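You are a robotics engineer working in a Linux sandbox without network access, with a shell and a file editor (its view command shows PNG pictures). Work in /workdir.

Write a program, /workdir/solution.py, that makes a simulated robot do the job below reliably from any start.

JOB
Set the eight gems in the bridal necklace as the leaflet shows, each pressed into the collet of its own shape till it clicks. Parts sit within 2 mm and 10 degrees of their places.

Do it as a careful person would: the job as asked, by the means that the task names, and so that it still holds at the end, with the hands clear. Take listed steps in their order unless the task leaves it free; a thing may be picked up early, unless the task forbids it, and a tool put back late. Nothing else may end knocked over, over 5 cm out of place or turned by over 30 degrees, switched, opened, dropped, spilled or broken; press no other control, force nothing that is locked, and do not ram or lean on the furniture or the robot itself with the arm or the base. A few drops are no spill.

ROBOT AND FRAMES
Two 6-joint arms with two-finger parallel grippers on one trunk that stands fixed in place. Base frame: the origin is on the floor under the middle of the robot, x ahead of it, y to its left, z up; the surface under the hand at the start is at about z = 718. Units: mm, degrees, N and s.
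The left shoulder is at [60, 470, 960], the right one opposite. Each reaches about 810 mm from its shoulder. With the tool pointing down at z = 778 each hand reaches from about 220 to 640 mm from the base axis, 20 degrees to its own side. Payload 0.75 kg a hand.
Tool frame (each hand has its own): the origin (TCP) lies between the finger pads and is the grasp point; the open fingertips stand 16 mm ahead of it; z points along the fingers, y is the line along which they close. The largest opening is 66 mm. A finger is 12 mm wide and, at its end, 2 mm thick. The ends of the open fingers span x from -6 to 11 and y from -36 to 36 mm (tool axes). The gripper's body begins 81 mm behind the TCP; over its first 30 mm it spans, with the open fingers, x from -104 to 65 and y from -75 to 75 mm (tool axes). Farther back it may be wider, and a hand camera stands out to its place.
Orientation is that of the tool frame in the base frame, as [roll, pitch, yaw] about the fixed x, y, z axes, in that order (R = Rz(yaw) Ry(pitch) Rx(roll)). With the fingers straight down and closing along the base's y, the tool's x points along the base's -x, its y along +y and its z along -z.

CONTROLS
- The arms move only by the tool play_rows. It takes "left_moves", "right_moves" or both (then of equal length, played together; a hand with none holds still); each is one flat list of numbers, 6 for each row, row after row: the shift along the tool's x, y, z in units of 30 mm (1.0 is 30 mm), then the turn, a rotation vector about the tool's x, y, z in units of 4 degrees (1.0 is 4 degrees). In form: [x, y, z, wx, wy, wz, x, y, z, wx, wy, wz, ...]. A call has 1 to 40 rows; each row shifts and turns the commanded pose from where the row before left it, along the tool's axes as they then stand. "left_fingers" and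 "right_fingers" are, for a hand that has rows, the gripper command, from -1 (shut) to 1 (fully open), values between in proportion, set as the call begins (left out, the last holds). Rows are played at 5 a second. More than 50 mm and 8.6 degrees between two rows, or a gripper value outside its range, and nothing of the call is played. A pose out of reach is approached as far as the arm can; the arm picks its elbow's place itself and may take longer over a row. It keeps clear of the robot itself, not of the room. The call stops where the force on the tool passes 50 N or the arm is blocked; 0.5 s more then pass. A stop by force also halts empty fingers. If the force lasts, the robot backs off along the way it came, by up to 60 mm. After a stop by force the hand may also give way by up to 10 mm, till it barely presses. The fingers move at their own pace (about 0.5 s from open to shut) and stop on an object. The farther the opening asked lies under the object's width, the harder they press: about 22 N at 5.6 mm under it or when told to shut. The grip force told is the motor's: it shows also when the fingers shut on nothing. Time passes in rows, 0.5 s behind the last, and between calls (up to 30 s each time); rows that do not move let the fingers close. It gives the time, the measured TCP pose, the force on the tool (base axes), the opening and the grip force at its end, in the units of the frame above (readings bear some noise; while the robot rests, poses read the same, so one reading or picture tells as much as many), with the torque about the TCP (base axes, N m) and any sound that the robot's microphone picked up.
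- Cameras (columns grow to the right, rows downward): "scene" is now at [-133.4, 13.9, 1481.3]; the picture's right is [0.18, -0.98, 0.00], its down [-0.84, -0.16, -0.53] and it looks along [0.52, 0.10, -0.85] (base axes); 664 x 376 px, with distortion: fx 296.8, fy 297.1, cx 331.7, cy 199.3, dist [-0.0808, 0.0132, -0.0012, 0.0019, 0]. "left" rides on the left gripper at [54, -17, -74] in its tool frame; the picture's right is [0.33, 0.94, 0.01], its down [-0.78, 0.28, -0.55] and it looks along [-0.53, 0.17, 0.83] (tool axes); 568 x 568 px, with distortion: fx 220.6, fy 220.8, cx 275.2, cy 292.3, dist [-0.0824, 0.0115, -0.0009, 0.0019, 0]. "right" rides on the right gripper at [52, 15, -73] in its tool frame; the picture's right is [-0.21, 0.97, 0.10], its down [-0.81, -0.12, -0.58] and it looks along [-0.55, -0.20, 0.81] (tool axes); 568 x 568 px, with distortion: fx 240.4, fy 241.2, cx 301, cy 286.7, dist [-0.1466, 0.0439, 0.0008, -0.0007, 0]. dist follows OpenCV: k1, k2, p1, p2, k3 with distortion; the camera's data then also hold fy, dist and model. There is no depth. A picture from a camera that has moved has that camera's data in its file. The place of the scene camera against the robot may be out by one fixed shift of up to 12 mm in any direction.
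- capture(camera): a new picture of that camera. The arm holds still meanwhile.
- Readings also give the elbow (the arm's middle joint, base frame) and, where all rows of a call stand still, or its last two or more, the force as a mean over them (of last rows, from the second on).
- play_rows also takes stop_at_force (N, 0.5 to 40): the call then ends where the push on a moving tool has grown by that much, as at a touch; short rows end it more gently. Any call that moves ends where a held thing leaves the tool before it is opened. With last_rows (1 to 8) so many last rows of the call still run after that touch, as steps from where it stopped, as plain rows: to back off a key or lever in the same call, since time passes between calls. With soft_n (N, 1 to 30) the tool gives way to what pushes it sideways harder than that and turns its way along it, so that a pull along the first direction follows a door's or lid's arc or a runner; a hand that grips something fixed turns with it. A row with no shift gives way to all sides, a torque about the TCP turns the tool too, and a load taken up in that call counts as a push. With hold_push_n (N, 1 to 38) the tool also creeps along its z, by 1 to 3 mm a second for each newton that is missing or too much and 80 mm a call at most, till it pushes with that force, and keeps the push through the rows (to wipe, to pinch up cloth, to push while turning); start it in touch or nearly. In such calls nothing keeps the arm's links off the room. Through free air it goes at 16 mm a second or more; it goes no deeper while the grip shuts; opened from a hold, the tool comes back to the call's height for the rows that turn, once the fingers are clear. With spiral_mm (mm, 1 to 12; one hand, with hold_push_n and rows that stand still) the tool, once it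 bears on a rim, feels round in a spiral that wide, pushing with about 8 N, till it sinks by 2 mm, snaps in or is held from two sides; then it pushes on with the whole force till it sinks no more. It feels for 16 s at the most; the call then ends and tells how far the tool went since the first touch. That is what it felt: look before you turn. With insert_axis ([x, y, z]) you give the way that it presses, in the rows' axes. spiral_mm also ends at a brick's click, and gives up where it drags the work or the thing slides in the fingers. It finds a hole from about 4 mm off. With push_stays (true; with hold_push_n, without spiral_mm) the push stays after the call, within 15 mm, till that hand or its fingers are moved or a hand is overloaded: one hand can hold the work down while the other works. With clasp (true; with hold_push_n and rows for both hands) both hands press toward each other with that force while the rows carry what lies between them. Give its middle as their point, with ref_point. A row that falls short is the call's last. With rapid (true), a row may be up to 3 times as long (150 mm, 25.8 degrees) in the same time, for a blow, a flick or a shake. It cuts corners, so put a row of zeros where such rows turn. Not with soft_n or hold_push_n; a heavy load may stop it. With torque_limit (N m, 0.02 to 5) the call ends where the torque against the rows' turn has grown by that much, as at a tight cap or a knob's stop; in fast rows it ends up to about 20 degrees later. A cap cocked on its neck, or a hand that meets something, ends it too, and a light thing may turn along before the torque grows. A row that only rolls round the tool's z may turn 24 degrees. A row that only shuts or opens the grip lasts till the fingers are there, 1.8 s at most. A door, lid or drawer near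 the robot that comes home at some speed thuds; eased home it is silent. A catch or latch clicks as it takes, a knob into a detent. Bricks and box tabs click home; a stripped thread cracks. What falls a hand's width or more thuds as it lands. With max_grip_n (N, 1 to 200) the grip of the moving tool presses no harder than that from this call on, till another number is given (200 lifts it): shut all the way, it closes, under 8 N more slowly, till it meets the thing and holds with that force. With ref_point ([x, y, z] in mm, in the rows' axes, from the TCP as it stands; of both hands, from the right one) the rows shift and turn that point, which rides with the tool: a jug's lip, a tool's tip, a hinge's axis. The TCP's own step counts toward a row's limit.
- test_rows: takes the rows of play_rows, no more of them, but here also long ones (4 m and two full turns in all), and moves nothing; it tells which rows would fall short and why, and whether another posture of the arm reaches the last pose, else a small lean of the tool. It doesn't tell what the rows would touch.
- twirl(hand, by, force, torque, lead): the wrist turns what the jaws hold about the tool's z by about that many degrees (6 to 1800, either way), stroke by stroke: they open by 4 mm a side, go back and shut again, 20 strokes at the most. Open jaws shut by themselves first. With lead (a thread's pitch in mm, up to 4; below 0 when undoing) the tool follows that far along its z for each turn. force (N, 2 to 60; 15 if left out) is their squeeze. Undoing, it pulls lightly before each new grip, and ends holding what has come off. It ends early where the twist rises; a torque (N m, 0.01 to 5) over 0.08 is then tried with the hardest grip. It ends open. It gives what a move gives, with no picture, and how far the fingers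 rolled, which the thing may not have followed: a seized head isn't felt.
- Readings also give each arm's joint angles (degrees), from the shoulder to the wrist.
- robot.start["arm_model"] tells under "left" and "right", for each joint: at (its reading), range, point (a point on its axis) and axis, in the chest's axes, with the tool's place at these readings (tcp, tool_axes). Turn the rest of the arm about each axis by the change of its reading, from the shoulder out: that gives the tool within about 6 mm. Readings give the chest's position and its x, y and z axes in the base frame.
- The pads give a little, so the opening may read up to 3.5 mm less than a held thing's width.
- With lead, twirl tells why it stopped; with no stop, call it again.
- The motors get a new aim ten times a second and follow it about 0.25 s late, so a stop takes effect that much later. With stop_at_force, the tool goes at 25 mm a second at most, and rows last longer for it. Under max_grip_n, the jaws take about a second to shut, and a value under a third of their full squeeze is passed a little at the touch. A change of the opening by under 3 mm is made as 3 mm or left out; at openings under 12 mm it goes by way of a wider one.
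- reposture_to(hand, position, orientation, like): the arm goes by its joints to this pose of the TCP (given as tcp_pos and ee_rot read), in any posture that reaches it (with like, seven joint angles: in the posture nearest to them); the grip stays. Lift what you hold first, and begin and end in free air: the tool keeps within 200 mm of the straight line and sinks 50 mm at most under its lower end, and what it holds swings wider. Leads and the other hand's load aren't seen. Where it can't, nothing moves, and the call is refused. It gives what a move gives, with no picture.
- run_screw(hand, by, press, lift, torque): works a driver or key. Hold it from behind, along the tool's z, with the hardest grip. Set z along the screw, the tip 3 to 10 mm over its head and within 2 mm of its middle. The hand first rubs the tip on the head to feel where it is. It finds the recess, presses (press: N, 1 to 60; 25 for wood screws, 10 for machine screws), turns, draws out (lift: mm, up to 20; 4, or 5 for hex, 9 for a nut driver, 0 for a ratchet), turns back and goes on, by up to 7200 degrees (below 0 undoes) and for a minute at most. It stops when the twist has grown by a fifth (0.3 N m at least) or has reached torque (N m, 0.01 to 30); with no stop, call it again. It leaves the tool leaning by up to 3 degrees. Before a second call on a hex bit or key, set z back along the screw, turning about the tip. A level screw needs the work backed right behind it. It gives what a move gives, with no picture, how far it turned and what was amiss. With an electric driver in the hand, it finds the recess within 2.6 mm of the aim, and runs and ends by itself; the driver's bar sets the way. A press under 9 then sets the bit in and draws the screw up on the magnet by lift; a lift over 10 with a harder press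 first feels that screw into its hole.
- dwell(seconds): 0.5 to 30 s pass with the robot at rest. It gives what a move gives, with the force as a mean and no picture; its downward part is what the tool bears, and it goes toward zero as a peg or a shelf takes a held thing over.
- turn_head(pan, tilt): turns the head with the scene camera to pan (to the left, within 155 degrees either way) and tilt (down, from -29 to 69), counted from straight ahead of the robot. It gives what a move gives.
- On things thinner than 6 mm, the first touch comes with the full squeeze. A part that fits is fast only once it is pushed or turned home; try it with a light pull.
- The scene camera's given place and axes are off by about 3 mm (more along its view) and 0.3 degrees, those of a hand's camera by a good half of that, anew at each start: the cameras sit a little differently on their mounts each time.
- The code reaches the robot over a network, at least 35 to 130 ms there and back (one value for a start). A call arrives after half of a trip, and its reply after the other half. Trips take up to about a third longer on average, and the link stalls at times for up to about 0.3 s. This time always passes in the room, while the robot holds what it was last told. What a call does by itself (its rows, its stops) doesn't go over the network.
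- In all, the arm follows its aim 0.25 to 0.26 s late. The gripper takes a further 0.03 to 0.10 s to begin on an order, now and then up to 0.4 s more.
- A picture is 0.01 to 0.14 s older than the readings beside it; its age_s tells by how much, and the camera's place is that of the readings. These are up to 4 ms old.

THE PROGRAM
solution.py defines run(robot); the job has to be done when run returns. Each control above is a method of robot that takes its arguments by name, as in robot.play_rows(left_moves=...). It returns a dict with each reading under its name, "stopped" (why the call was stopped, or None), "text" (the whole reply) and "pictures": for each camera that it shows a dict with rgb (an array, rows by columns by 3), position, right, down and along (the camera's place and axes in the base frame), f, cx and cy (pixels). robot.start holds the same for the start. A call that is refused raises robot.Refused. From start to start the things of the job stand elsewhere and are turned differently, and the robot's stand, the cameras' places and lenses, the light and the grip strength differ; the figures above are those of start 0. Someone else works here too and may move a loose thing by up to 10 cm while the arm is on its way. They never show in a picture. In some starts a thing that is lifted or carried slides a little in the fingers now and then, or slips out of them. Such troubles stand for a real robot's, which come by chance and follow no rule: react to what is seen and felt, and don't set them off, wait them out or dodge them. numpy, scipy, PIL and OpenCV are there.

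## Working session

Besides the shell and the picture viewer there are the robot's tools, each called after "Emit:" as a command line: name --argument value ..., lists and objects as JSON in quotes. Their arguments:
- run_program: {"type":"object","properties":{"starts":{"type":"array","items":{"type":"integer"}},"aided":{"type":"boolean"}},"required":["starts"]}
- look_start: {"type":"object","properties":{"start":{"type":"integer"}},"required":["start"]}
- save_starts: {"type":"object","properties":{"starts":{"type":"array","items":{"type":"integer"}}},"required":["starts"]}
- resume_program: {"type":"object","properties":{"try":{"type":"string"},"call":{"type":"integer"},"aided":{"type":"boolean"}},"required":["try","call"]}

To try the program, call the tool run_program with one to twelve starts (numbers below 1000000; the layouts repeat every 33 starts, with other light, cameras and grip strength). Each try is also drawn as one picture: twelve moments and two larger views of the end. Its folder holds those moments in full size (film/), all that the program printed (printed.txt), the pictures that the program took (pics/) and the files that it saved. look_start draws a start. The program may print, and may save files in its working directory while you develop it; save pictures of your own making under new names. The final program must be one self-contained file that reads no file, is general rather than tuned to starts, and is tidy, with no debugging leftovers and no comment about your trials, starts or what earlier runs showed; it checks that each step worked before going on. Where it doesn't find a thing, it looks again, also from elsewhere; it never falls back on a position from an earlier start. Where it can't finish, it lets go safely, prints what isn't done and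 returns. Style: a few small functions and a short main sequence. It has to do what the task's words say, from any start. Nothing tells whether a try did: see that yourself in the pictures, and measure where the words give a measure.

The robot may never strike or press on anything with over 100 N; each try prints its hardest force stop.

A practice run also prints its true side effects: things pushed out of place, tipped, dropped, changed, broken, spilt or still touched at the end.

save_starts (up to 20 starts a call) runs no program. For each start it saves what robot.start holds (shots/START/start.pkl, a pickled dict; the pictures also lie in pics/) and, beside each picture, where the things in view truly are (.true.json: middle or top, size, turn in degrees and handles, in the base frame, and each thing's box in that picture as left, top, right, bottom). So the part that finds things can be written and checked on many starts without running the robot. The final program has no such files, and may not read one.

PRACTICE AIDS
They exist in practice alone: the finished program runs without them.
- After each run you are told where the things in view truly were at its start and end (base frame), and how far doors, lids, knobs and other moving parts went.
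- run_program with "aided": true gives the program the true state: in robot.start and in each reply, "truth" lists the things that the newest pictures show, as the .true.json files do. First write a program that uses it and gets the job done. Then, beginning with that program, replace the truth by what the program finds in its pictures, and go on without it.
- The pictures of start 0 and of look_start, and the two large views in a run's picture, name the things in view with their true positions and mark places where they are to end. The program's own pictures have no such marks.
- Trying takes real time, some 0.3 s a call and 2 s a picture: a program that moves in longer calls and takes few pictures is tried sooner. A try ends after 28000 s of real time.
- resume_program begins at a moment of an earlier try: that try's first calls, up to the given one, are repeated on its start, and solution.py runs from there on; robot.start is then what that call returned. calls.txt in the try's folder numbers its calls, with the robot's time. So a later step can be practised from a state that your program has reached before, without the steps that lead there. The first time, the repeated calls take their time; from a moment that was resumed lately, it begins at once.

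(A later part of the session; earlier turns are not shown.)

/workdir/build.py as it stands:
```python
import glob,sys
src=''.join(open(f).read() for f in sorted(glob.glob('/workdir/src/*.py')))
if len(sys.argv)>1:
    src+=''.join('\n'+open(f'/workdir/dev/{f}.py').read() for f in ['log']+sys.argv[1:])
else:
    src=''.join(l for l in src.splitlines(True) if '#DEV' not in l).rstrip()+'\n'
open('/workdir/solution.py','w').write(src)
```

```bash
cd /workdir && cat src/g_bench.py src/h_plan.py
```

```text
# ---------------------------------------------------------------- the map of the bench

TABLE_Z = 718  # roughly; the block tells it exactly
WORK_AREA = flat(450, 0, TABLE_Z)


class Gem:
    def __init__(self, kind, pose):
        self.kind, self.pose = kind, pose
        self.grasp = None  # the tool's pose in the gem's axes
        self.pressed = False  # in vain, where it lies now


class Bench:
    """What is known of the work: the block's pose, the parts' size and where the gems are."""

    def __init__(self, robot):
        self.sounds = []
        self.arms = [Arm(robot, side, self.sounds) for side in ("left", "right")]
        self.busy = list(self.arms)
        self.size, self.block = 1.0, WORK_AREA
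        self.loose, self.filled = [], []
        self.decoys = []  # gems that were not where they seemed to be
        self.in_doubt = False  # whether the gem in work may have tumbled

    def in_view(self, view, pose):
        return scaled(inv(view.place) @ pose, 1 / self.size)

    def in_room(self, view, pose):
        return view.place @ scaled(pose, self.size)

    def on_block(self, x, y, z, yaw=0):
        return self.block @ scaled(flat(x, y, z, yaw), self.size)

    def block_place(self, points):
        return apply(inv(self.block), points) / self.size

    def is_on_block(self, pose):
        return pose[2, 3] > self.block[2, 3] + 15

    def is_on_necklace(self, pose):
        return self.block_place(pose[:3, 3])[2] > PLATE_Z

    def resting(self, pose):
        """The pose of a gem that lies level on whatever is under this pose."""
        x, y, _ = self.block_place(pose[:3, 3])
        inside = [cv2.pointPolygonTest(np.float32(outline), (x, y), True) for outline in (BLOCK, COLLAR, PENDANT)]
        z = LOOSE_Z if max(inside[1:]) > -6 else VELVET_Z * (inside[0] > 0)
        return self.on_block(x, y, z, yaw_of(pose) - yaw_of(self.block))

    def others(self, gem):
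        return [other for other in self.loose + self.set_gems() if other is not gem]

    def lose(self, gem, why):
        """Gives up the map of the loose gems, since it has proved wrong."""
        self.loose = []
        self.decoys.append(gem)
        raise Trouble(f"the {gem.kind.name} gem {why}")

    def open_seats(self, kind):
        return [seat for seat in kind.seats if seat not in self.filled]

    def set_gems(self):
        return [Gem(kind, self.on_block(*seat, PLATE_Z)) for kind in KINDS for seat in kind.seats
                if seat in self.filled]

    def make_way(self, arm=None):
        """Parks every arm but this one."""
        for other in self.busy:
            if other is not arm:
                here = other.pose()
                rest = frame((230, 370 if other.side == "left" else -370, TABLE_Z + 230), DOWN)
                other.move(raised(here, max(TABLE_Z + 90 - here[2, 3], 0)), rest)
        self.busy = [arm] if arm else []

    def look(self, arm):
        """A picture. Where the block shows in it, that corrects the arm's pose, or the block's if it was moved."""
        view = arm.look()
        free = view.free.copy()
        for gem in self.others(None):
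            view.hide(self.in_view(view, gem.pose), gem_corners(gem.kind), 4)
        guess = self.in_view(view, self.block)
        before = arm.pose()  #DEV
        if view.shows(guess, PEARLS).mean() > 0.2:
            seen = see_block(view, guess, 120, 30, 0.15 + 3 / (1 + len(arm.sightings)) ** 2)
            if seen is not None:
                self.block_seen(arm, view, scaled(seen, self.size))
        keep(view, guess, self.in_view(view, self.block))  #DEV
        view.free = free
        note("    look", view.n, arm.side, f"pearls {view.shows(guess, PEARLS).mean():.2f} ag {getattr(view, 'agreeing', 0):.2f}", view.has_block, (arm.pose() - before)[:3, 3].round(1), rotvec(arm.pose() @ inv(before)).round(1))  #DEV
        return view

    def block_seen(self, arm, view, seen):
        found = arm.usual_base @ inv(arm.base) @ view.place @ seen
        found = flat(*found[:2, 3], self.block[2, 3], yaw_of(found))
        if len(arm.sightings) > 2 and rows_for(self.block, found, 7, 2) > 1:
            for gem in self.loose:
                if self.is_on_block(gem.pose):
                    gem.pose = found @ inv(self.block) @ gem.pose
            self.block = found
            note("   BLOCK MOVED", view.n, self.block[:3, 3], round(yaw_of(found)))  #DEV
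        view.place, view.has_block = self.block @ inv(seen), True
        arm.is_at(view.place @ arm.mount)


def overlook(bench, arm, x, y, height):
    """Points the hand at a place on the table, leaning as far as the reach demands."""
    bench.make_way(arm)
    out = np.r_[unit(arm.links.outward(np.array([x, y]))), 0]
    across = np.cross(out, (0, 0, 1))
    for back in range(0, 400, 10):
        pose = frame((x, y, TABLE_Z + height) - back * out, rot(across * min(back / 3, 30)) @ DOWN)
        if arm.joints_for(pose)[2] > 50:
            break
    arm.base = arm.usual_base
    arm.move(raised(arm.pose(), max(TABLE_Z + 90 - arm.pose()[2, 3], 0)), pose, gap=40)


def calibrate_camera(arm, views):
    """Finds the camera's colour cast from the table and its true mounting from the fingertips."""
    steps = np.arange(-200, 200, 8)
    table = [view.from_above(inv(view.place) @ WORK_AREA, steps * 0.7, steps * 1.2, 0) for view in views]
    table = np.concatenate([colours[valid] for colours, valid in table]) + 1
    arm.white = np.median((table / table[:, 1:2])[table[:, 2] >= np.percentile(table[:, 2], 70)], 0)
    darkness = -np.max([view.rgb[..., 1] for view in views], 0)
    tips = [finger[:8] for finger in finger_corners(arm.reading("finger_gap"))]
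    views[0].free[:] = 1
    old = arm.mount  #DEV
    arm.mount, _ = fit_outline(views[0], darkness, tips, arm.mount, (5, 5, 5, 0.3, 0.3, 0.3), (12, 8, 5, 3, 2.5), 4)
    arm.field.hide(arm.mount, np.concatenate(finger_corners(20)))
    note("mount", arm.side, (inv(old) @ arm.mount)[:3, 3], round(_, 2), arm.white)  #DEV


def block_sightings(bench, views):
    """The views that agree on where the block is, each with the block's pose in it."""
    for first in views:
        seen = see_block(first, bench.in_view(first, WORK_AREA), 210, 180)
        if seen is not None:
            block = bench.in_room(first, seen)
            found = [(view, see_block(view, bench.in_view(view, block), 70, 18)) for view in views]
            found = [(view, pose) for view, pose in found if pose is not None]
            if len(found) > len(views) / 2:
                return found
    return []


def find_block(bench):
    """Places the block so that the camera places it implies match the arms' readings."""
    views = {arm: [] for arm in bench.arms}
    for places in ([(400, 130), (530, 30)], [(330, 0), (560, 200)]):
        for arm, sign in zip(bench.arms, (1, -1)):
            for x, y in places:
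                overlook(bench, arm, x, sign * y, 270)
                views[arm].append(arm.look())
        found = block_sightings(bench, sum(views.values(), []))
        if found:
            break
    else:
        raise Missing("the necklace is not to be seen")

    def misfit(x):
        return np.ravel([apply(flat(*x[:4]), x[4] * inv(seen)[:3, 3]) - view.place[:3, 3] for view, seen in found])

    rough = bench.in_room(*found[0])
    *place, bench.size = least_squares(misfit, [*rough[:3, 3], yaw_of(rough), 1]).x
    bench.block = flat(*place)
    note("block", np.array(place), bench.size, len(found), misfit([*place, bench.size]))  #DEV
    for arm in bench.arms:
        calibrate_camera(arm, views[arm])


def likeness_on(bench, view, level, colour, reach):
    """Like gem_likeness, but of the table beside the block or of the block's top, as the level is."""
    free = view.free.copy()
    view.hide(bench.in_view(view, bench.block), np.r_[at_height(BLOCK, 0), at_height(BLOCK, VELVET_Z - 2)], 2)
    if bench.is_on_block(level):
        view.free = free - view.free
    for gem in bench.set_gems():
        view.hide(bench.in_view(view, gem.pose), gem_corners(gem.kind))
    for hole in HOLES * (colour == "gold"):
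        view.hide(bench.in_view(view, bench.block), at_height(grown(hole, 7), PLATE_Z))
    result = gem_likeness(view, bench.in_view(view, level), colour, reach, bench.is_on_block(level))
    view.free = free
    return result


def see_gem_near(bench, view, kind, level, reach, height_doubt):
    """A gem near the origin of a level: how well its outline agrees, its likeness and its pose."""
    score = likeness_on(bench, view, level, kind.colour, reach)[0]
    fits = []
    for x, y in peaks(score, 0.2)[:3] + [(0, 0)]:
        pose, agreeing = see_gem(view, kind, bench.in_view(view, level) @ flat(x, y), height_doubt)
        fits.append((agreeing, score[int(y + reach) // 2, int(x + reach) // 2], bench.in_room(view, pose)))
    best = max(fits, key=lambda fit: fit[0] + fit[1] / 2)
    shot(view, kind, bench.in_view(view, best[2]), f"{best[0]:.2f} {best[1]:.2f}")  #DEV
    return best


def identify(bench, views, kind, level, reach):
    """How well the views agree with a gem of this kind near the origin of a level, and that gem."""
    sharp = np.array([(view.focal[0] / norm(view.place[:3, 3] - level[:3, 3])) ** 2 for view in views])
    shares, _, poses = zip(*(see_gem_near(bench, view, kind, level, reach, 1) for view in views))
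    misfits = [gilding_misfit(view, kind, bench.in_view(view, pose)) for view, pose in zip(views, poses)]
    shares = np.maximum(shares - 1.5 * np.array(misfits), 0)
    gem = Gem(kind, bench.resting(poses[np.argmax(shares ** 4 * sharp * [1 + 2 * view.has_block for view in views])]))
    gold_on_gold = kind.colour == "gold" and bench.is_on_necklace(gem.pose)
    return 0 if gold_on_gold else np.average(shares, weights=sharp), gem


def gems_in(bench, views, colour):
    """What the spots of this colour in the views may be: gems, each with a measure of sureness."""
    kinds = [tipped(kind, tilt) for kind in KINDS if bench.open_seats(kind) for tilt in (0, 180)]
    for height, reach in ((0, 400 if colour == "gold" else 480), (VELVET_Z, 120)):
        grids = [likeness_on(bench, view, bench.on_block(0, 0, height), colour, reach) for view in views]
        votes = sum(valid * (ndimage.maximum_filter(score, 7) - 0.35) for score, valid in grids)
        votes = ndimage.gaussian_filter(votes, 1.5)
        for (x, y), kind in itertools.product(peaks(votes, 0.1)[:5], [k for k in kinds if k.colour == colour]):
            cell = int(y + reach) // 2, int(x + reach) // 2
            seen = [view for view, (_, valid) in zip(views, grids) if valid[cell]] or views
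            agreeing, gem = identify(bench, seen, kind, bench.on_block(x, y, height), 10)
            doubts = sum(decoy.kind.name == kind.name and apart(decoy.pose, gem.pose) < 12 for decoy in bench.decoys)
            gem.info = (votes[cell], agreeing, len(seen), height)  #DEV
            yield votes[cell] * agreeing ** 2 * (agreeing / 4 if height else 1) / (1 + 2 * doubts), gem


def likeliest(bench, found, least):
    """One gem for each open collet as far as they go, no two at one place, chosen to be the surest together."""
    names = [kind.name for kind in KINDS for _ in bench.open_seats(kind)]
    places = []
    for sureness, gem in sorted(found, key=lambda entry: -entry[0]):
        if sureness > least / 3: note("  gem", gem.kind.name, gem.kind.tilt, gem.pose[:3, 3].round(), np.array([sureness, *gem.info]))  #DEV
        if sureness > least and all(apart(other.pose, gem.pose) > 14 for other in bench.set_gems()):
            if all(apart(pose, gem.pose) > 14 for pose, _ in places):
                places.append((gem.pose, {}))
            _, options = min(places, key=lambda place: apart(place[0], gem.pose))
            options.setdefault(gem.kind.name, (np.log(sureness / least), gem))
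    table = [[options.get(name, (0, None)) for _, options in places] for name in names]
    pairs = linear_sum_assignment([[worth for worth, _ in row] for row in table], maximize=True)
    return [table[i][j][1] for j, i in sorted(zip(*pairs[::-1])) if table[i][j][1]]


def survey(bench):
    """Maps the loose gems from views round the block, and from further ones while any is missing."""
    views = []
    for shift, aside, least in ((0, 160, 0.3), (-45, 230, 0.2), (45, 80, 0.05)):
        for arm, sign in zip(bench.arms, (1, -1)):
            for ahead in (50, 140, -50, -150):
                overlook(bench, arm, *bench.block[:2, 3] + (ahead + shift, sign * aside), 210)
                views.append(bench.look(arm))
        found = []
        for colours in (("red", "green", "white"), ("gold",)):
            found += [entry for colour in colours for entry in gems_in(bench, views, colour)]
            bench.loose = likeliest(bench, found, least)
            note("  MAP", views[-1].n, [(g.kind.name[:2], g.kind.tilt, *g.pose[:2, 3].round().astype(int).tolist()) for g in bench.loose])  #DEV
            if len(bench.loose) + len(bench.filled) == len(HOLES):
                return


# ---------------------------------------------------------------- planning

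# A hold is a way to have a gem in the hand: across which of its directions, and how the hand leans.
Hold = namedtuple("Hold", "arm grip lean")
# A goal is where a hold puts the gem: to "set" it, or on the velvet to "rest" or "tip" it and take it anew.
Goal = namedtuple("Goal", "cost place purpose")

LEANS = (-50, -46, -42, -38, -33, -28, -21, -14, -7, 0, 10, 20, 28, 34, 38, 41, 44)
RESTS = [(0, 45), (-60, -80), (60, -80), (-92, -62), (92, -62)]  # bare velvet
REGRIP_COST = 3
CARRY = 58  # height of the fingertips over the table on their way


def grasp_of(bench, kind, grip, lean):
    """The tool's pose in the axes of the gem that it holds."""
    tilt, turn = np.sin(np.radians(lean)), flat(0, 0, 0, grip - 90)
    waist = bench.size * kind.waist[1] * turn[1, 0]
    return turn @ frame((waist - 5 * tilt, 0, 4.5 + 3 * abs(tilt)), rot((0, lean, 0)) @ DOWN) @ frame(-TIP)


def width_of(bench, kind, grasp):
    return np.ptp(gem_corners(kind) @ grasp[:3, 1]) * bench.size


def lifted(bench, arm, pose):
    """The pose at carrying height, and clear of the edge of the robot's stand."""
    x, _, z = apply(pose, TIP)
    room = arm.room_to_stand(arm.joints_for(pose)) if x < 400 else np.inf
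    return flat(max(STAND[0] + 45 - x, 15 - room, 0), 0, max(bench.block[2, 3] + CARRY - z, 0)) @ pose


def clearance(bench, arm, tool, gap, others):
    """How far the hand stays from the other gems, the block, the table and what stands behind the work."""
    finger = np.r_[np.linspace(FINGER[:-4], FINGER[4:], 7).reshape(-1, 3), np.linspace(FINGER[1], KNUCKLE, 7)]
    body = arm.body()
    points = apply(tool, np.concatenate([body, *finger_corners(gap, finger), [TIP]]))
    heights = points[:, 2] - bench.block[2, 3]
    lowest = heights[:len(body)].min()
    if bench.is_on_block(tool @ frame(TIP)):
        gaps = [max(lowest - 45, (lowest - 40) / 4)]
    else:
        outside = abs(bench.block_place(points)) - (*BLOCK[0], VELVET_Z)
        outside = np.c_[outside, 0.7 * (outside[:, :2] + outside[:, 2:] + 5)].max(1)
        gaps = [lowest - 8, outside[:len(body)].min() / 2.5, outside.min()]
    for gem in others:
        near = apply(inv(gem.pose), points)
        gaps.append(np.maximum(norm(near[:, :2], axis=1) - norm(gem.kind.outline, axis=1).max(), near[:, 2] - 12).min())
    back = max(apply(tool, TIP)[0] + 35, bench.block[0, 3] + 125)
    return min(*gaps, (back + 0.5 * heights - points[:, 0]).min() / 3 + 6)


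def strain(bench, arm, tool, gap, others):
    """The cost of working at a pose: near the joints' ends, in a tight place, or blind to the necklace."""
    cost, pressing = 0, np.array([0, 4, 0, 0, 0, 0]) * bench.is_on_block(tool @ frame(TIP))
    there = arm.joints_for(tool)
    for joints in (there + pressing, arm.joints_for(lifted(bench, arm, tool))):
        spare = np.minimum(joints - LOWEST, HIGHEST - joints) / (20, 12, 36, 60, 30, 25)
        if spare.min() < 0.05:
            return np.inf
        cost += 4 * (np.maximum(1 - spare, 0) ** 2).sum() + joints[1] / 300
    room = min(clearance(bench, arm, tool, gap, others), arm.room_to_stand(there) / 2 - 6)
    if room < -3:
        return np.inf
    if bench.is_on_block(tool @ frame(TIP)):
        shown = arm.field.shows(scaled(arm.mount @ inv(tool) @ bench.block, 1 / bench.size), PEARLS)
        cost += 40 * max(0.5 - shown.mean(), 0) ** 2
    return cost + 0.12 * max(7 - room, 0) ** 2 + sum(2 * (rows_for(bad, tool, 70, 15) < 1) for bad in arm.mishaps)


def best_turn(bench, kind, hold, pose, tip, others):
    """The least cost of a hold on a gem at a pose, and the turn by the gem's symmetry that gives it."""
    grasp = grasp_of(bench, kind, hold.grip, hold.lean)
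    gap = width_of(bench, kind, grasp) + 9
    awkward = (hold.lean / (30 if hold.lean > 0 else 22)) ** 2 + kind.grips[hold.grip]
    return min((awkward + strain(bench, hold.arm, pose @ flat(0, 0, 0, turn) @ tip @ grasp, gap, others), turn)
               for turn in range(0, 360, kind.repeat))


def plan(bench, gem, by_way_of_velvet=False):
    """The cheapest way to take a gem toward a collet: its cost, the hold, the turn to take it at, the goal."""
    kind, others = gem.kind, bench.others(gem)
    holds = [Hold(*hold) for hold in itertools.product(bench.arms, kind.grips, LEANS)]
    rests = [(*rest, VELVET_Z, yaw) for rest in RESTS for yaw in range(0, kind.repeat, 30)]

    def costs(pose, tip=np.eye(4)):
        near = [other for other in others if apart(other.pose, pose) < 190]
        return [best_turn(bench, kind, hold, pose, tip, near) for hold in holds]

    def improved(goals, table, place, purpose, onward=0):
        *place, yaw = place
        return [min(goal, Goal(cost + onward, (*place, yaw + turn), purpose), key=lambda goal: goal.cost)
                for goal, (cost, turn) in zip(goals, table)]

    def cheapest(table, goals):
        return min(((cost + goal.cost, hold, turn, goal) for hold, (cost, turn), goal in zip(holds, table, goals)),
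                   key=lambda way: way[0])

    taking = costs(gem.pose)
    goals = nowhere = [Goal(np.inf, None, None)] * len(holds)
    if kind.tilt:
        ends, tip, purpose = rests, tipping(kind), "tip"
    else:
        ends, tip, purpose = [(*seat, PLATE_Z, 0) for seat in bench.open_seats(kind)], np.eye(4), "set"
    for place in ends:
        goals = improved(goals, costs(bench.on_block(*place), tip), place, purpose)
    if by_way_of_velvet or cheapest(taking, goals)[0] > REGRIP_COST:
        tables = {place: costs(bench.on_block(*place)) for place in rests}
        for last in (False, True):
            onward = {place: REGRIP_COST + cheapest(table, goals)[0] for place, table in tables.items()}
            goals = nowhere if last and by_way_of_velvet else goals
            for place, table in tables.items():
                goals = improved(goals, table, place, "rest", onward[place])
    return cheapest(taking, goals)
```

```bash
cd /workdir && cat src/i_work.py; cat dev/log.py dev/exp9.py dev/none.py; cat dg.sh ctx.sh ed.py
```

```text
# ---------------------------------------------------------------- the work

def tip_height(arm):
    return apply(arm.pose(), np.concatenate(finger_corners(arm.reading("finger_gap"))))[:, 2].min()


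def hover(bench, arm, pose, gap=None):
    """Rises and goes to the carrying height over a pose; a parked arm comes from above."""
    parked = arm not in bench.busy
    bench.make_way(arm)
    arm.base = arm.usual_base
    here, there = lifted(bench, arm, arm.pose()), lifted(bench, arm, pose)
    arm.move(here, *[raised(there, 30)] * parked, there, gap=gap)


def look_at_necklace(bench, arm):
    view = bench.look(arm)
    if not view.has_block:
        raise Trouble("the necklace is not in view")
    return view


def touch_velvet(bench, arm):
    """Rests the fingertips on the velvet; gives how much farther from the camera they are than it looks."""
    ways = [(bench.on_block(*rest, VELVET_Z, yaw) @ frame(axes=rot((0, lean, 0)) @ DOWN) @ frame(-TIP), abs(lean))
            for rest in RESTS for yaw in range(0, 360, 30) for lean in LEANS]
    pose, _ = min(ways, key=lambda way: strain(bench, arm, way[0], 0, []) + way[1] / 20)
    hover(bench, arm, raised(pose, 50), gap=0)
    look_at_necklace(bench, arm)
    arm.move(raised(pose, 6))
    arm.touch_down(tip_height(arm) - apply(pose, TIP)[2])
    camera = look_at_necklace(bench, arm).place[2, 3]
    ratio = (camera - tip_height(arm)) / (camera - apply(pose, TIP)[2])
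    note("size", arm.side, round(bench.size, 3), round(bench.size * ratio, 3), arm.reading("force"))  #DEV
    if abs(ratio - 1) > 0.06:
        raise Trouble("the fingertips did not come down on the velvet")
    return ratio


def measure_size(bench):
    """Finds the parts' exact size, and how far each camera is from its fingertips, by touch."""
    ratios = [attempt(bench, 4, touch_velvet, arm) or 1 for arm in bench.arms]
    factor = np.mean(ratios)
    bench.size *= factor
    for arm, ratio in zip(bench.arms, ratios):
        cameras = [(joints, inv(bench.block) @ pose @ inv(arm.mount)) for joints, pose in arm.sightings]
        arm.mount = frame(apply(arm.mount, TIP) * (factor / ratio - 1)) @ arm.mount
        arm.sightings = [(joints, bench.block @ scaled(camera, factor) @ arm.mount) for joints, camera in cameras]


def find_again(bench, view, gem, reach, height_doubt):
    """Corrects a loose gem's pose from a picture, or strikes it off the map if it is gone."""
    height_doubt = 0.3 if view.has_block else height_doubt
    agreeing, likeness, pose = see_gem_near(bench, view, gem.kind, gem.pose, reach, height_doubt)
    turn = wrap(yaw_of(pose) - yaw_of(gem.pose), gem.kind.repeat)
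    note("    found", view.n, f"{agreeing:.2f} {likeness:.2f}", pose[:3, 3] - gem.pose[:3, 3], round(turn, 1))  #DEV
    if agreeing + likeness / 2 < 0.6:
        bench.lose(gem, "is not where it was")
    gem.pose = bench.resting(flat(*pose[:3, 3], yaw_of(gem.pose) + turn))


def viewpoints(bench, arm, gem):
    """Easy poses over a gem from three sides, each with its cost."""
    for side in (0, 120, 240):
        poses = [(lifted(bench, arm, gem.pose @ grasp_of(bench, gem.kind, side + turn, lean)), abs(lean) / 10)
                 for turn in (-30, 0, 30) for lean in LEANS]
        yield min(((strain(bench, arm, pose, 40, []) + cost, pose) for pose, cost in poses), key=lambda way: way[0])


def examine(bench, gem):
    """Looks at a gem from three sides, to be sure which one it is and which face it lies on."""
    ways = {arm: list(viewpoints(bench, arm, gem)) for arm in bench.arms}
    arm = min(ways, key=lambda arm: sum(min(cost, 50) for cost, _ in ways[arm]))
    views = []
    for cost, pose in ways[arm]:
        if cost < np.inf:
            hover(bench, arm, pose, 45)
            views.append(bench.look(arm))
    if not views:
        bench.lose(gem, "lies out of reach")
    agreeing, seen = max((identify(bench, views, tipped(gem.kind, tilt), gem.pose, 24) for tilt in (0, 90, 180)),
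                         key=lambda option: option[0])
    rivals = [identify(bench, views, kind, seen.pose, 2)[0] for kind in KINDS if kind.colour == seen.kind.colour]
    note("EXAM", views[-1].n, gem.kind.name, seen.kind.tilt, round(agreeing, 2), np.array(rivals))  #DEV
    if agreeing < max([0.6, *rivals]) - 0.2:
        bench.lose(gem, "is not what lies there")
    gem.kind, gem.pose, bench.in_doubt = seen.kind, seen.pose, False


def approach(bench, gem):
    """Brings an open hand over a gem; gives the arm and where its hold takes the gem."""
    for _ in range(3):
        cost, hold, turn, goal = plan(bench, gem, bench.is_on_necklace(gem.pose))
        if cost == np.inf:
            bench.lose(gem, "lies where no hand can take it")
        note("  plan", gem.kind.name, round(cost, 1), hold.arm.side, hold.grip, hold.lean, turn, goal.place)  #DEV
        gem.pose = before = gem.pose @ flat(0, 0, 0, turn)
        gem.grasp = grasp_of(bench, gem.kind, hold.grip, hold.lean)
        hover(bench, hold.arm, gem.pose @ gem.grasp, width_of(bench, gem.kind, gem.grasp) + 10)
        find_again(bench, bench.look(hold.arm), gem, 24, 2)
        if rows_for(before, gem.pose, 10, 10) < 1:
            break
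    return hold.arm, goal


def open_and_rise(arm):
    arm.grip(arm.reading("finger_gap") + 8)
    arm.move(raised(arm.pose(), 6), raised(arm.pose(), 18), step=8)


def feel_table(bench, arm, gem):
    """Touches the table with the open fingers beside the gem, to learn the hand's height."""
    arm.settle(raised(gem.pose @ gem.grasp, 10), 2, tries=2)
    arm.touch_down(tip_height(arm) - gem.pose[2, 3])
    error = gem.pose[2, 3] - tip_height(arm)
    note("    touch", round(error, 1), arm.reading("force"))  #DEV
    if abs(error) > 7:
        raise Trouble("the fingers did not come down beside the gem")
    arm.base = raised(arm.base, error - 0.4)
    find_again(bench, arm.look(), gem, 6, 0.3)


def pick(bench, arm, gem):
    """Takes the gem that the hand hovers over, and sees how it sits between the fingers."""
    arm.move(raised(gem.pose @ gem.grasp, 16), step=15)
    find_again(bench, bench.look(arm), gem, 10, 2)
    if not bench.is_on_block(gem.pose):
        feel_table(bench, arm, gem)
    arm.settle(gem.pose @ gem.grasp, (1.3, 1.3, 0.8))
    arm.grip(0)
    gem.pressed = False
    note("    grip", round(arm.reading("finger_gap") - width_of(bench, gem.kind, gem.grasp), 1), arm.reading("finger_force"))  #DEV
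    if abs(arm.reading("finger_gap") + 1.3 - width_of(bench, gem.kind, gem.grasp)) > 3:
        open_and_rise(arm)
        bench.lose(gem, "was not between the fingers")
    view = bench.look(arm) if bench.is_on_block(gem.pose) else arm.look()
    guess = bench.in_view(view, gem.pose)
    seen, agreeing = fit_outline(view, tinted(view, gem.kind, guess), [gem_corners(gem.kind)], guess,
                                 (3, 3, 0.1, 0.3, 0.3, 12), (6, 4, 3, 2, 2), 0.25)
    d = inv(gem.pose) @ bench.in_room(view, seen)  #DEV
    note("    held", view.n, f"{agreeing:.2f}", d[:2, 3], rotvec(d).round(1)[2], (inv(arm.pose()) @ bench.in_room(view, seen))[:3, 3])  #DEV
    shot(view, gem.kind, seen, f"h{agreeing:.2f}")  #DEV
    gem.grasp = inv(bench.in_room(view, seen)) @ arm.pose()


def lower(bench, arm, gem, place, top):
    """Lowers the held gem onto a place of the block, past things as high as top; gives where it comes to rest."""
    for height, within in ((top + 9, 2), (top + 4.5, (0.7, 0.7, 1.5))):
        bench.look(arm)
        arm.settle(bench.on_block(*place[:2], height, place[3]) @ gem.grasp, within)
    arm.sink(height - place[2] + 1.5)
    bench.look(arm)
    if not arm.holds():
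        raise Trouble(f"the {gem.kind.name} gem has slipped out")
    d = inv(bench.on_block(*place)) @ arm.pose() @ inv(gem.grasp); y = unit(gem.grasp[:2, 1])  #DEV
    note("   down", arm.robot.n, gem.kind.name[:2], arm.side[0], place[2], np.array([d[:2, 3] @ (y[1], -y[0]), d[:2, 3] @ y, d[2, 3]]).round(1), round(yaw_of(d)), arm.clicked)  #DEV
    return bench.block_place((arm.pose() @ inv(gem.grasp))[:3, 3])


def put_down(bench, arm, gem, place):
    hover(bench, arm, bench.on_block(*place) @ gem.grasp)
    lower(bench, arm, gem, place, VELVET_Z)


def put_in(bench, arm, gem, place):
    """Lowers the held gem into its collet, and again if it is seen to have come down beside it."""
    hover(bench, arm, bench.on_block(*place) @ gem.grasp)
    for _ in range(3):
        *spot, height = lower(bench, arm, gem, place, RIM_Z)
        if height < (LOOSE_Z + RIM_Z) / 2 or arm.clicked:
            return
        if norm(np.subtract(spot, place[:2])) < 0.8:
            break
    raise Trouble(f"the {gem.kind.name} gem does not go into its collet")


def carry(bench, arm, gem, goal):
    """Leaves the held gem at its goal, or on the velvet if that fails."""
    if goal.purpose == "tip":
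        gem.kind, gem.grasp = tipped(gem.kind, gem.kind.tilt - 90), tipping(gem.kind) @ gem.grasp
        bench.in_doubt = True
    try:
        (put_in if goal.purpose == "set" else put_down)(bench, arm, gem, goal.place)
    except Trouble:
        if arm.holds():
            places = [(*rest, VELVET_Z, yaw) for rest in RESTS for yaw in range(0, 360, 15)]
            costs = [strain(bench, arm, bench.on_block(*place) @ gem.grasp, 35, bench.others(gem)) for place in places]
            put_down(bench, arm, gem, places[np.argmin(costs)])
        raise
    finally:
        held = arm.pose() @ inv(gem.grasp)
        gem.pose = bench.resting(held)
        if arm.holds() and held[2, 3] > gem.pose[2, 3] + 5:
            arm.touch_down(held[2, 3] - gem.pose[2, 3])
        open_and_rise(arm)


def seat_under(bench, gem):
    """The open collet of its own shape that a gem lies in, if any."""
    for seat in bench.open_seats(gem.kind) * (not gem.kind.tilt):
        offset = inv(bench.on_block(*seat, LOOSE_Z)) @ gem.pose
        if norm(offset[:3, 3]) < 4 and abs(wrap(yaw_of(offset), gem.kind.repeat)) <= 15:
            return seat
    return None


def press_home(bench, arm, gem, seat):
    """Presses on the gem's table with the shut fingertips till it clicks."""
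    gem.pressed = True
    arm.grip(0)
    bench.look(arm)
    tips = apply(arm.pose(), FINGER[:4])
    lowest = np.average(tips, 0, np.exp(2 * (tips[:, 2].min() - tips[:, 2])))
    top = bench.on_block(*np.add(seat, gem.kind.waist), LOOSE_Z + TOP_Z)[:3, 3]
    arm.settle(raised(frame(top - lowest) @ arm.pose(), 3), (1, 1, 2))
    arm.touch_down(tip_height(arm) - top[2])
    note("    top", round(tip_height(arm) - top[2], 1))  #DEV
    if tip_height(arm) < top[2] + 2.2:
        arm.press(37)
    if not arm.clicked:
        raise Trouble(f"the {gem.kind.name} gem did not click")


def next_gem(bench, kind):
    """A loose gem of this kind, one on the block before the others."""
    if not any(gem.kind.name == kind.name for gem in bench.loose):
        survey(bench)
    gems = [gem for gem in bench.loose if gem.kind.name == kind.name]
    if not gems:
        raise Missing(f"no {kind.name} gem is to be seen")
    return max(gems, key=lambda gem: bench.is_on_block(gem.pose))


def advance(bench, kind):
    """Takes a gem of this kind a step on: into its collet, or to the velvet for another hold."""
    gem = next_gem(bench, kind)
    if bench.in_doubt or gem.kind.tilt:
        examine(bench, gem)
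    arm, goal = approach(bench, gem)
    if gem.pressed or not seat_under(bench, gem):
        pick(bench, arm, gem)
        carry(bench, arm, gem, goal)
    seat = seat_under(bench, gem)
    if seat:
        if not arm.clicked:
            press_home(bench, arm, gem, seat)
        bench.loose.remove(gem)
        bench.filled.append(seat)
        bench.sounds.clear()
        note("SET", kind.name, arm.robot.n, arm.reply["time"])  #DEV
    return seat


def attempt(bench, tries, step, subject):
    """Repeats a step till it gives a result; poses where it fails are shunned from then on."""
    for _ in range(tries):
        try:
            result = step(bench, subject)
            if result:
                return result
        except Trouble as trouble:
            note("TROUBLE", bench.arms[0].robot.n, str(trouble)[:150])  #DEV
            bench.in_doubt = True
            for arm in bench.busy:
                arm.mishaps.append(arm.pose())
    return None


def run(robot):
    robot = Logged(robot)  #DEV
    bench = Bench(robot)
    try:
        find_block(bench)
        measure_size(bench)
        for kind in KINDS:
            for _ in kind.seats:
                if not attempt(bench, 15, advance, kind):
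                    raise Trouble(f"a {kind.name} gem could not be set")
        print("All eight gems are set.")
    except (Trouble, Missing, robot.Refused) as trouble:
        print(f"Stopped: {trouble}. Not set:", ", ".join(kind.name for kind in KINDS for _ in bench.open_seats(kind)))
    attempt(bench, 1, Bench.make_way, None)
import pickle, time as _time, os
np.set_printoptions(suppress=True, linewidth=200, precision=2)
class Logged:
    def __init__(s, robot):
        s._r = robot; s.start = robot.start; s.Refused = robot.Refused; s.n = 0
        s.f = open('log.pkl', 'wb'); pickle.dump(('start', {}, robot.start), s.f); s.last = robot.start
    def __getattr__(s, name):
        def call(**kw):
            r = getattr(s._r, name)(**kw); s.n += 1; s.last = r
            pickle.dump((name, kw, r), s.f); s.f.flush()
            return r
        return call

_notes = open('o.txt', 'w') if 'NOLOG' not in globals() else None
def note(*a):
    print(*a, file=_notes, flush=True)
_shots = []
def shot(v, kind, P, text, r=42, z=2.4):
    if norm(P[:3, 3]) > 190: return
    r = 19 * v.focal[0] / P[2, 3]; z = 100 / r
    c = v.pixels(P, np.array([[0, 0, 6.]]))[0]
    im = cv2.warpAffine(np.clip(v.rgb, 0, 255).astype(np.uint8), np.array([[1/z, 0, c[0]-r], [0, 1/z, c[1]-r]]), (200, 200), flags=cv2.INTER_CUBIC | cv2.WARP_INVERSE_MAP)
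    for p in (outline_of(v, P, gem_corners(kind), 30)[1] - c + r) * z: cv2.circle(im, tuple((p * 16).round().astype(int).tolist()), 10, (0, 0, 255), -1, cv2.LINE_AA, 4)
    im = im[::-1, ::-1].copy(); cv2.putText(im, f'{v.n} {text}', (3, 14), 0, .45, (255, 255, 0), 1, cv2.LINE_AA)
    with open('shots.pkl', 'ab') as f: pickle.dump((v.n, im), f)
    with open('fits.pkl', 'ab') as f: pickle.dump((v.n, kind.name, P, text, v.mount, v.white), f)
_run = run
def run(robot):
    import traceback
    try: _run(robot)
    except Exception as e:
        note(traceback.format_exc()); print('EXC', repr(e)[:150])
def keep(v, guess, result):
    with open('looks.pkl', 'ab') as f: pickle.dump((v.n, guess, result, v.has_block, np.packbits(v.free > .5), v.white), f)
_carry = carry; _done = set(); _rng = np.random.default_rng(5)
def carry(bench, arm, gem, goal):
    if len(bench.filled) in _done: return _carry(bench, arm, gem, goal)
    _done.add(len(bench.filled))
    rng = np.random.default_rng(int(abs(gem.pose[0, 3]) * 100))
    here = lifted(bench, arm, arm.pose()); there = lifted(bench, arm, bench.on_block(*goal.place) @ gem.grasp)
    arm.move(here)
    for _ in range(100):
        p = frame(here[:3, 3] + rng.uniform(.25, .8) * (there - here)[:3, 3] + (0, 0, rng.uniform(0, 15)), here[:3, :3] @ rot((0, rng.uniform(-75, 75), 0)))
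        if (p @ inv(gem.grasp))[2, 2] < .6 and apply(p, arm.body())[:, 2].min() > bench.block[2, 3] + 50 and strain(bench, arm, p, 30, []) < 20: break
    else: return _carry(bench, arm, gem, goal)
    arm.move(p); gem.pose = bench.resting(arm.pose() @ inv(gem.grasp)); arm.grip(45); arm.look()
    note('DROP', arm.robot.n, gem.kind.name, [(t['tilt'], t['foot_top_z'][0] - round(bench.block[2, 3])) for t in arm.robot.last['truth'] if t['name'] == gem.kind.name + ' gem' and norm(t['centre'][:2] - gem.pose[:2, 3]) < 50])
    raise Trouble('dropped')
# digest
for r in "$@"; do echo "== $r"; grep -E "plan|down|top|SET|TROUBLE|size|MOVED" runs/$r/o.txt | tr -s ' ' | sed -E 's/ down [0-9]+ //;s/ 27.6 //;s/ False//;s/SET [a-z ]*/SET /;s/\(.*//;s/ plan /P /' | cut -c1-80 | tr '\n' ';'; echo; done
# ctx.sh RUN N before after
grep -B$3 -A${4:-0} "TROUBLE $2 " runs/*$1/o.txt | tr -s ' ' | sed -E 's/pearls //;s/\] \[.*/]/;s/\[ /[/g' | cut -c1-75 | tr '\n' ';'; echo; echo
def edit(name,*pairs):
    import glob
    f=glob.glob(f'/workdir/src/{name}*')[0];s=open(f).read()
    for a,b in zip(pairs[::2],pairs[1::2]):
        if isinstance(a,tuple):
            i=s.index(a[0]);j=s.index(a[1],i+1) if a[1] else len(s);s=s[:i]+b+s[j:]
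        else:
            assert s.count(a)==1,(s.count(a),a);s=s.replace(a,b)
    open(f,'w').write(s)
```

```bash
cd /workdir && python build.py exp9 && python - <<'E'
from scipy.optimize import linear_sum_assignment
print(linear_sum_assignment([[],[]],maximize=True))
E
```

```text
(array([], dtype=int64), array([], dtype=int64))
```

Emit:
run_program --starts '[7,142,100,113]' --aided true

```text
start 7: the program ran to its end; ended at 1427 s after 749 calls; force stops 0; side effects: none; picture: runs/023_start7/film.png
truly, at the start (base frame, mm): oval gem middle [370.0, 212.0, 734.0], turned -157.0 degrees; drop gem middle [634.0, -398.0, 734.0], turned -122.0 degrees; round gem middle [390.0, -317.0, 734.0], turned -72.0 degrees; round gem middle [566.0, -275.0, 734.0], turned 124.0 degrees; square gem middle [512.0, 162.0, 734.0], turned 102.0 degrees; square gem middle [438.0, 224.0, 734.0], turned -150.0 degrees; small round gem middle [400.0, -387.0, 734.0], turned 92.0 degrees; small round gem middle [482.0, 219.0, 734.0], turned -73.0 degrees; necklace setting block middle [492.0, -53.0, 743.0], turned -82.0 degrees; scrap tray middle [486.0, 379.0, 742.0], turned -113.0 degrees
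truly, at the end (base frame, mm): oval gem middle [464.0, -50.0, 762.0], turned 101.0 degrees; drop gem middle [420.0, -56.0, 762.0], turned -82.0 degrees; round gem middle [469.0, -10.0, 762.0], turned -81.0 degrees; round gem middle [479.0, -88.0, 762.0], turned -172.0 degrees; square gem middle [488.0, 21.0, 762.0], turned 8.0 degrees; square gem middle [506.0, -112.0, 762.0], turned -82.0 degrees; small round gem middle [538.0, -122.0, 762.0], turned -172.0 degrees; small round gem middle [516.0, 39.0, 762.0], turned -51.0 degrees; scrap tray middle [487.0, 378.0, 742.0], turned -113.0 degrees; stained dial middle [437.0, 630.0, 764.0], turned -140.0 degrees; onyx clock case middle [433.0, 635.0, 759.0], turned -140.0 degrees
All eight gems are set.

start 142: the program ran to its end; ended at 414 s after 184 calls; force stops 0; side effects: none; picture: runs/023_start142/film.png
truly, at the start (base frame, mm): oval gem middle [476.0, 176.0, 728.0], turned -148.0 degrees; drop gem middle [536.0, 184.0, 728.0], turned 180.0 degrees; round gem middle [376.0, -198.0, 728.0], turned -11.0 degrees; round gem middle [434.0, -335.0, 728.0], turned 81.0 degrees; square gem middle [331.0, 94.0, 728.0], turned 33.0 degrees; square gem middle [661.0, -95.0, 728.0], turned -178.0 degrees; small round gem middle [659.0, -211.0, 728.0], turned 54.0 degrees; small round gem middle [522.0, -249.0, 728.0], turned 17.0 degrees; necklace setting block middle [496.0, -46.0, 738.0], turned -78.0 degrees
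truly, at the end (base frame, mm): oval gem middle [456.0, 132.0, 728.0], turned 143.0 degrees; round gem middle [376.0, -198.0, 728.0], turned -11.0 degrees; round gem middle [434.0, -335.0, 728.0], turned 81.0 degrees; square gem middle [331.0, 94.0, 728.0], turned 33.0 degrees; small round gem middle [522.0, -249.0, 728.0], turned 17.0 degrees; scrap tray middle [425.0, 465.0, 734.0], turned -64.0 degrees; stained dial middle [344.0, 678.0, 760.0], turned -78.0 degrees; onyx clock case middle [337.0, 677.0, 755.0], turned -78.0 degrees
Stopped: no oval gem is to be seen. Not set: oval, drop, round, round, square, square, small round, small round

start 100: the program ran to its end; ended at 1024 s after 538 calls; force stops 0; side effects: none; picture: runs/023_start100/film.png
truly, at the start (base frame, mm): oval gem middle [418.0, -203.0, 725.0], turned -85.0 degrees; drop gem middle [440.0, 291.0, 725.0], turned 79.0 degrees; round gem middle [324.0, 117.0, 725.0], turned 157.0 degrees; round gem middle [519.0, -171.0, 725.0], turned 0.0 degrees; square gem middle [421.0, -64.0, 725.0], turned -89.0 degrees; square gem middle [452.0, 442.0, 725.0], turned -142.0 degrees; small round gem middle [609.0, -64.0, 725.0], turned -47.0 degrees; small round gem middle [468.0, 351.0, 725.0], turned -26.0 degrees; necklace setting block middle [481.0, 130.0, 735.0], turned -79.0 degrees; leaflet middle [738.0, 76.0, 856.0], turned -80.0 degrees
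truly, at the end (base frame, mm): oval gem middle [449.0, 123.0, 755.0], turned -79.0 degrees; drop gem middle [403.0, 114.0, 755.0], turned -80.0 degrees; round gem middle [467.0, 85.0, 755.0], turned 65.0 degrees; round gem middle [452.0, 165.0, 755.0], turned -49.0 degrees; square gem middle [363.0, 226.0, 756.0], turned 134.0 degrees; square gem middle [470.0, 197.0, 755.0], turned -79.0 degrees; small round gem middle [468.0, 351.0, 725.0], turned -26.0 degrees; scrap tray middle [412.0, 630.0, 734.0], turned -64.0 degrees; necklace setting block middle [481.0, 129.0, 735.0], turned -79.0 degrees
Stopped: no square gem is to be seen. Not set: square, small round, small round

start 113: the program ran to its end; ended at 794 s after 311 calls; force stops 0; side effects: none; picture: runs/023_start113/film.png
truly, at the start (base frame, mm): oval gem middle [450.0, 295.0, 719.0], turned -30.0 degrees; drop gem middle [595.0, 38.0, 719.0], turned -160.0 degrees; round gem middle [606.0, -163.0, 719.0], turned -76.0 degrees; round gem middle [608.0, -58.0, 719.0], turned -74.0 degrees; square gem middle [413.0, -220.0, 719.0], turned -158.0 degrees; square gem middle [376.0, 191.0, 719.0], turned 131.0 degrees; small round gem middle [570.0, -238.0, 719.0], turned 76.0 degrees; small round gem middle [475.0, 191.0, 719.0], turned 65.0 degrees; necklace setting block middle [451.0, -39.0, 729.0], turned -85.0 degrees; leaflet middle [770.0, -117.0, 844.0], turned -82.0 degrees
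truly, at the end (base frame, mm): oval gem middle [418.0, -42.0, 748.0], turned -85.0 degrees; drop gem middle [595.0, 38.0, 719.0], turned -160.0 degrees; round gem middle [606.0, -163.0, 719.0], turned -76.0 degrees; round gem middle [608.0, -58.0, 719.0], turned -74.0 degrees; square gem middle [413.0, -220.0, 719.0], turned -158.0 degrees; square gem middle [376.0, 191.0, 719.0], turned 131.0 degrees; small round gem middle [570.0, -238.0, 719.0], turned 76.0 degrees; scrap tray middle [436.0, 473.0, 725.0], turned -65.0 degrees; knurled dome nut middle [322.0, 715.0, 779.0], turned -51.0 degrees; minute hand middle [337.0, 728.0, 768.0], turned -51.0 degrees; hour hand middle [331.0, 722.0, 759.0], turned -51.0 degrees; knurled ring nut middle [322.0, 715.0, 750.0], turned -51.0 degrees; stained dial middle [322.0, 715.0, 751.0], turned -51.0 degrees; onyx clock case middle [317.0, 711.0, 745.0], turned -51.0 degrees
Stopped: a drop gem could not be set. Not set: drop, round, round, square, square, small round, small round
```

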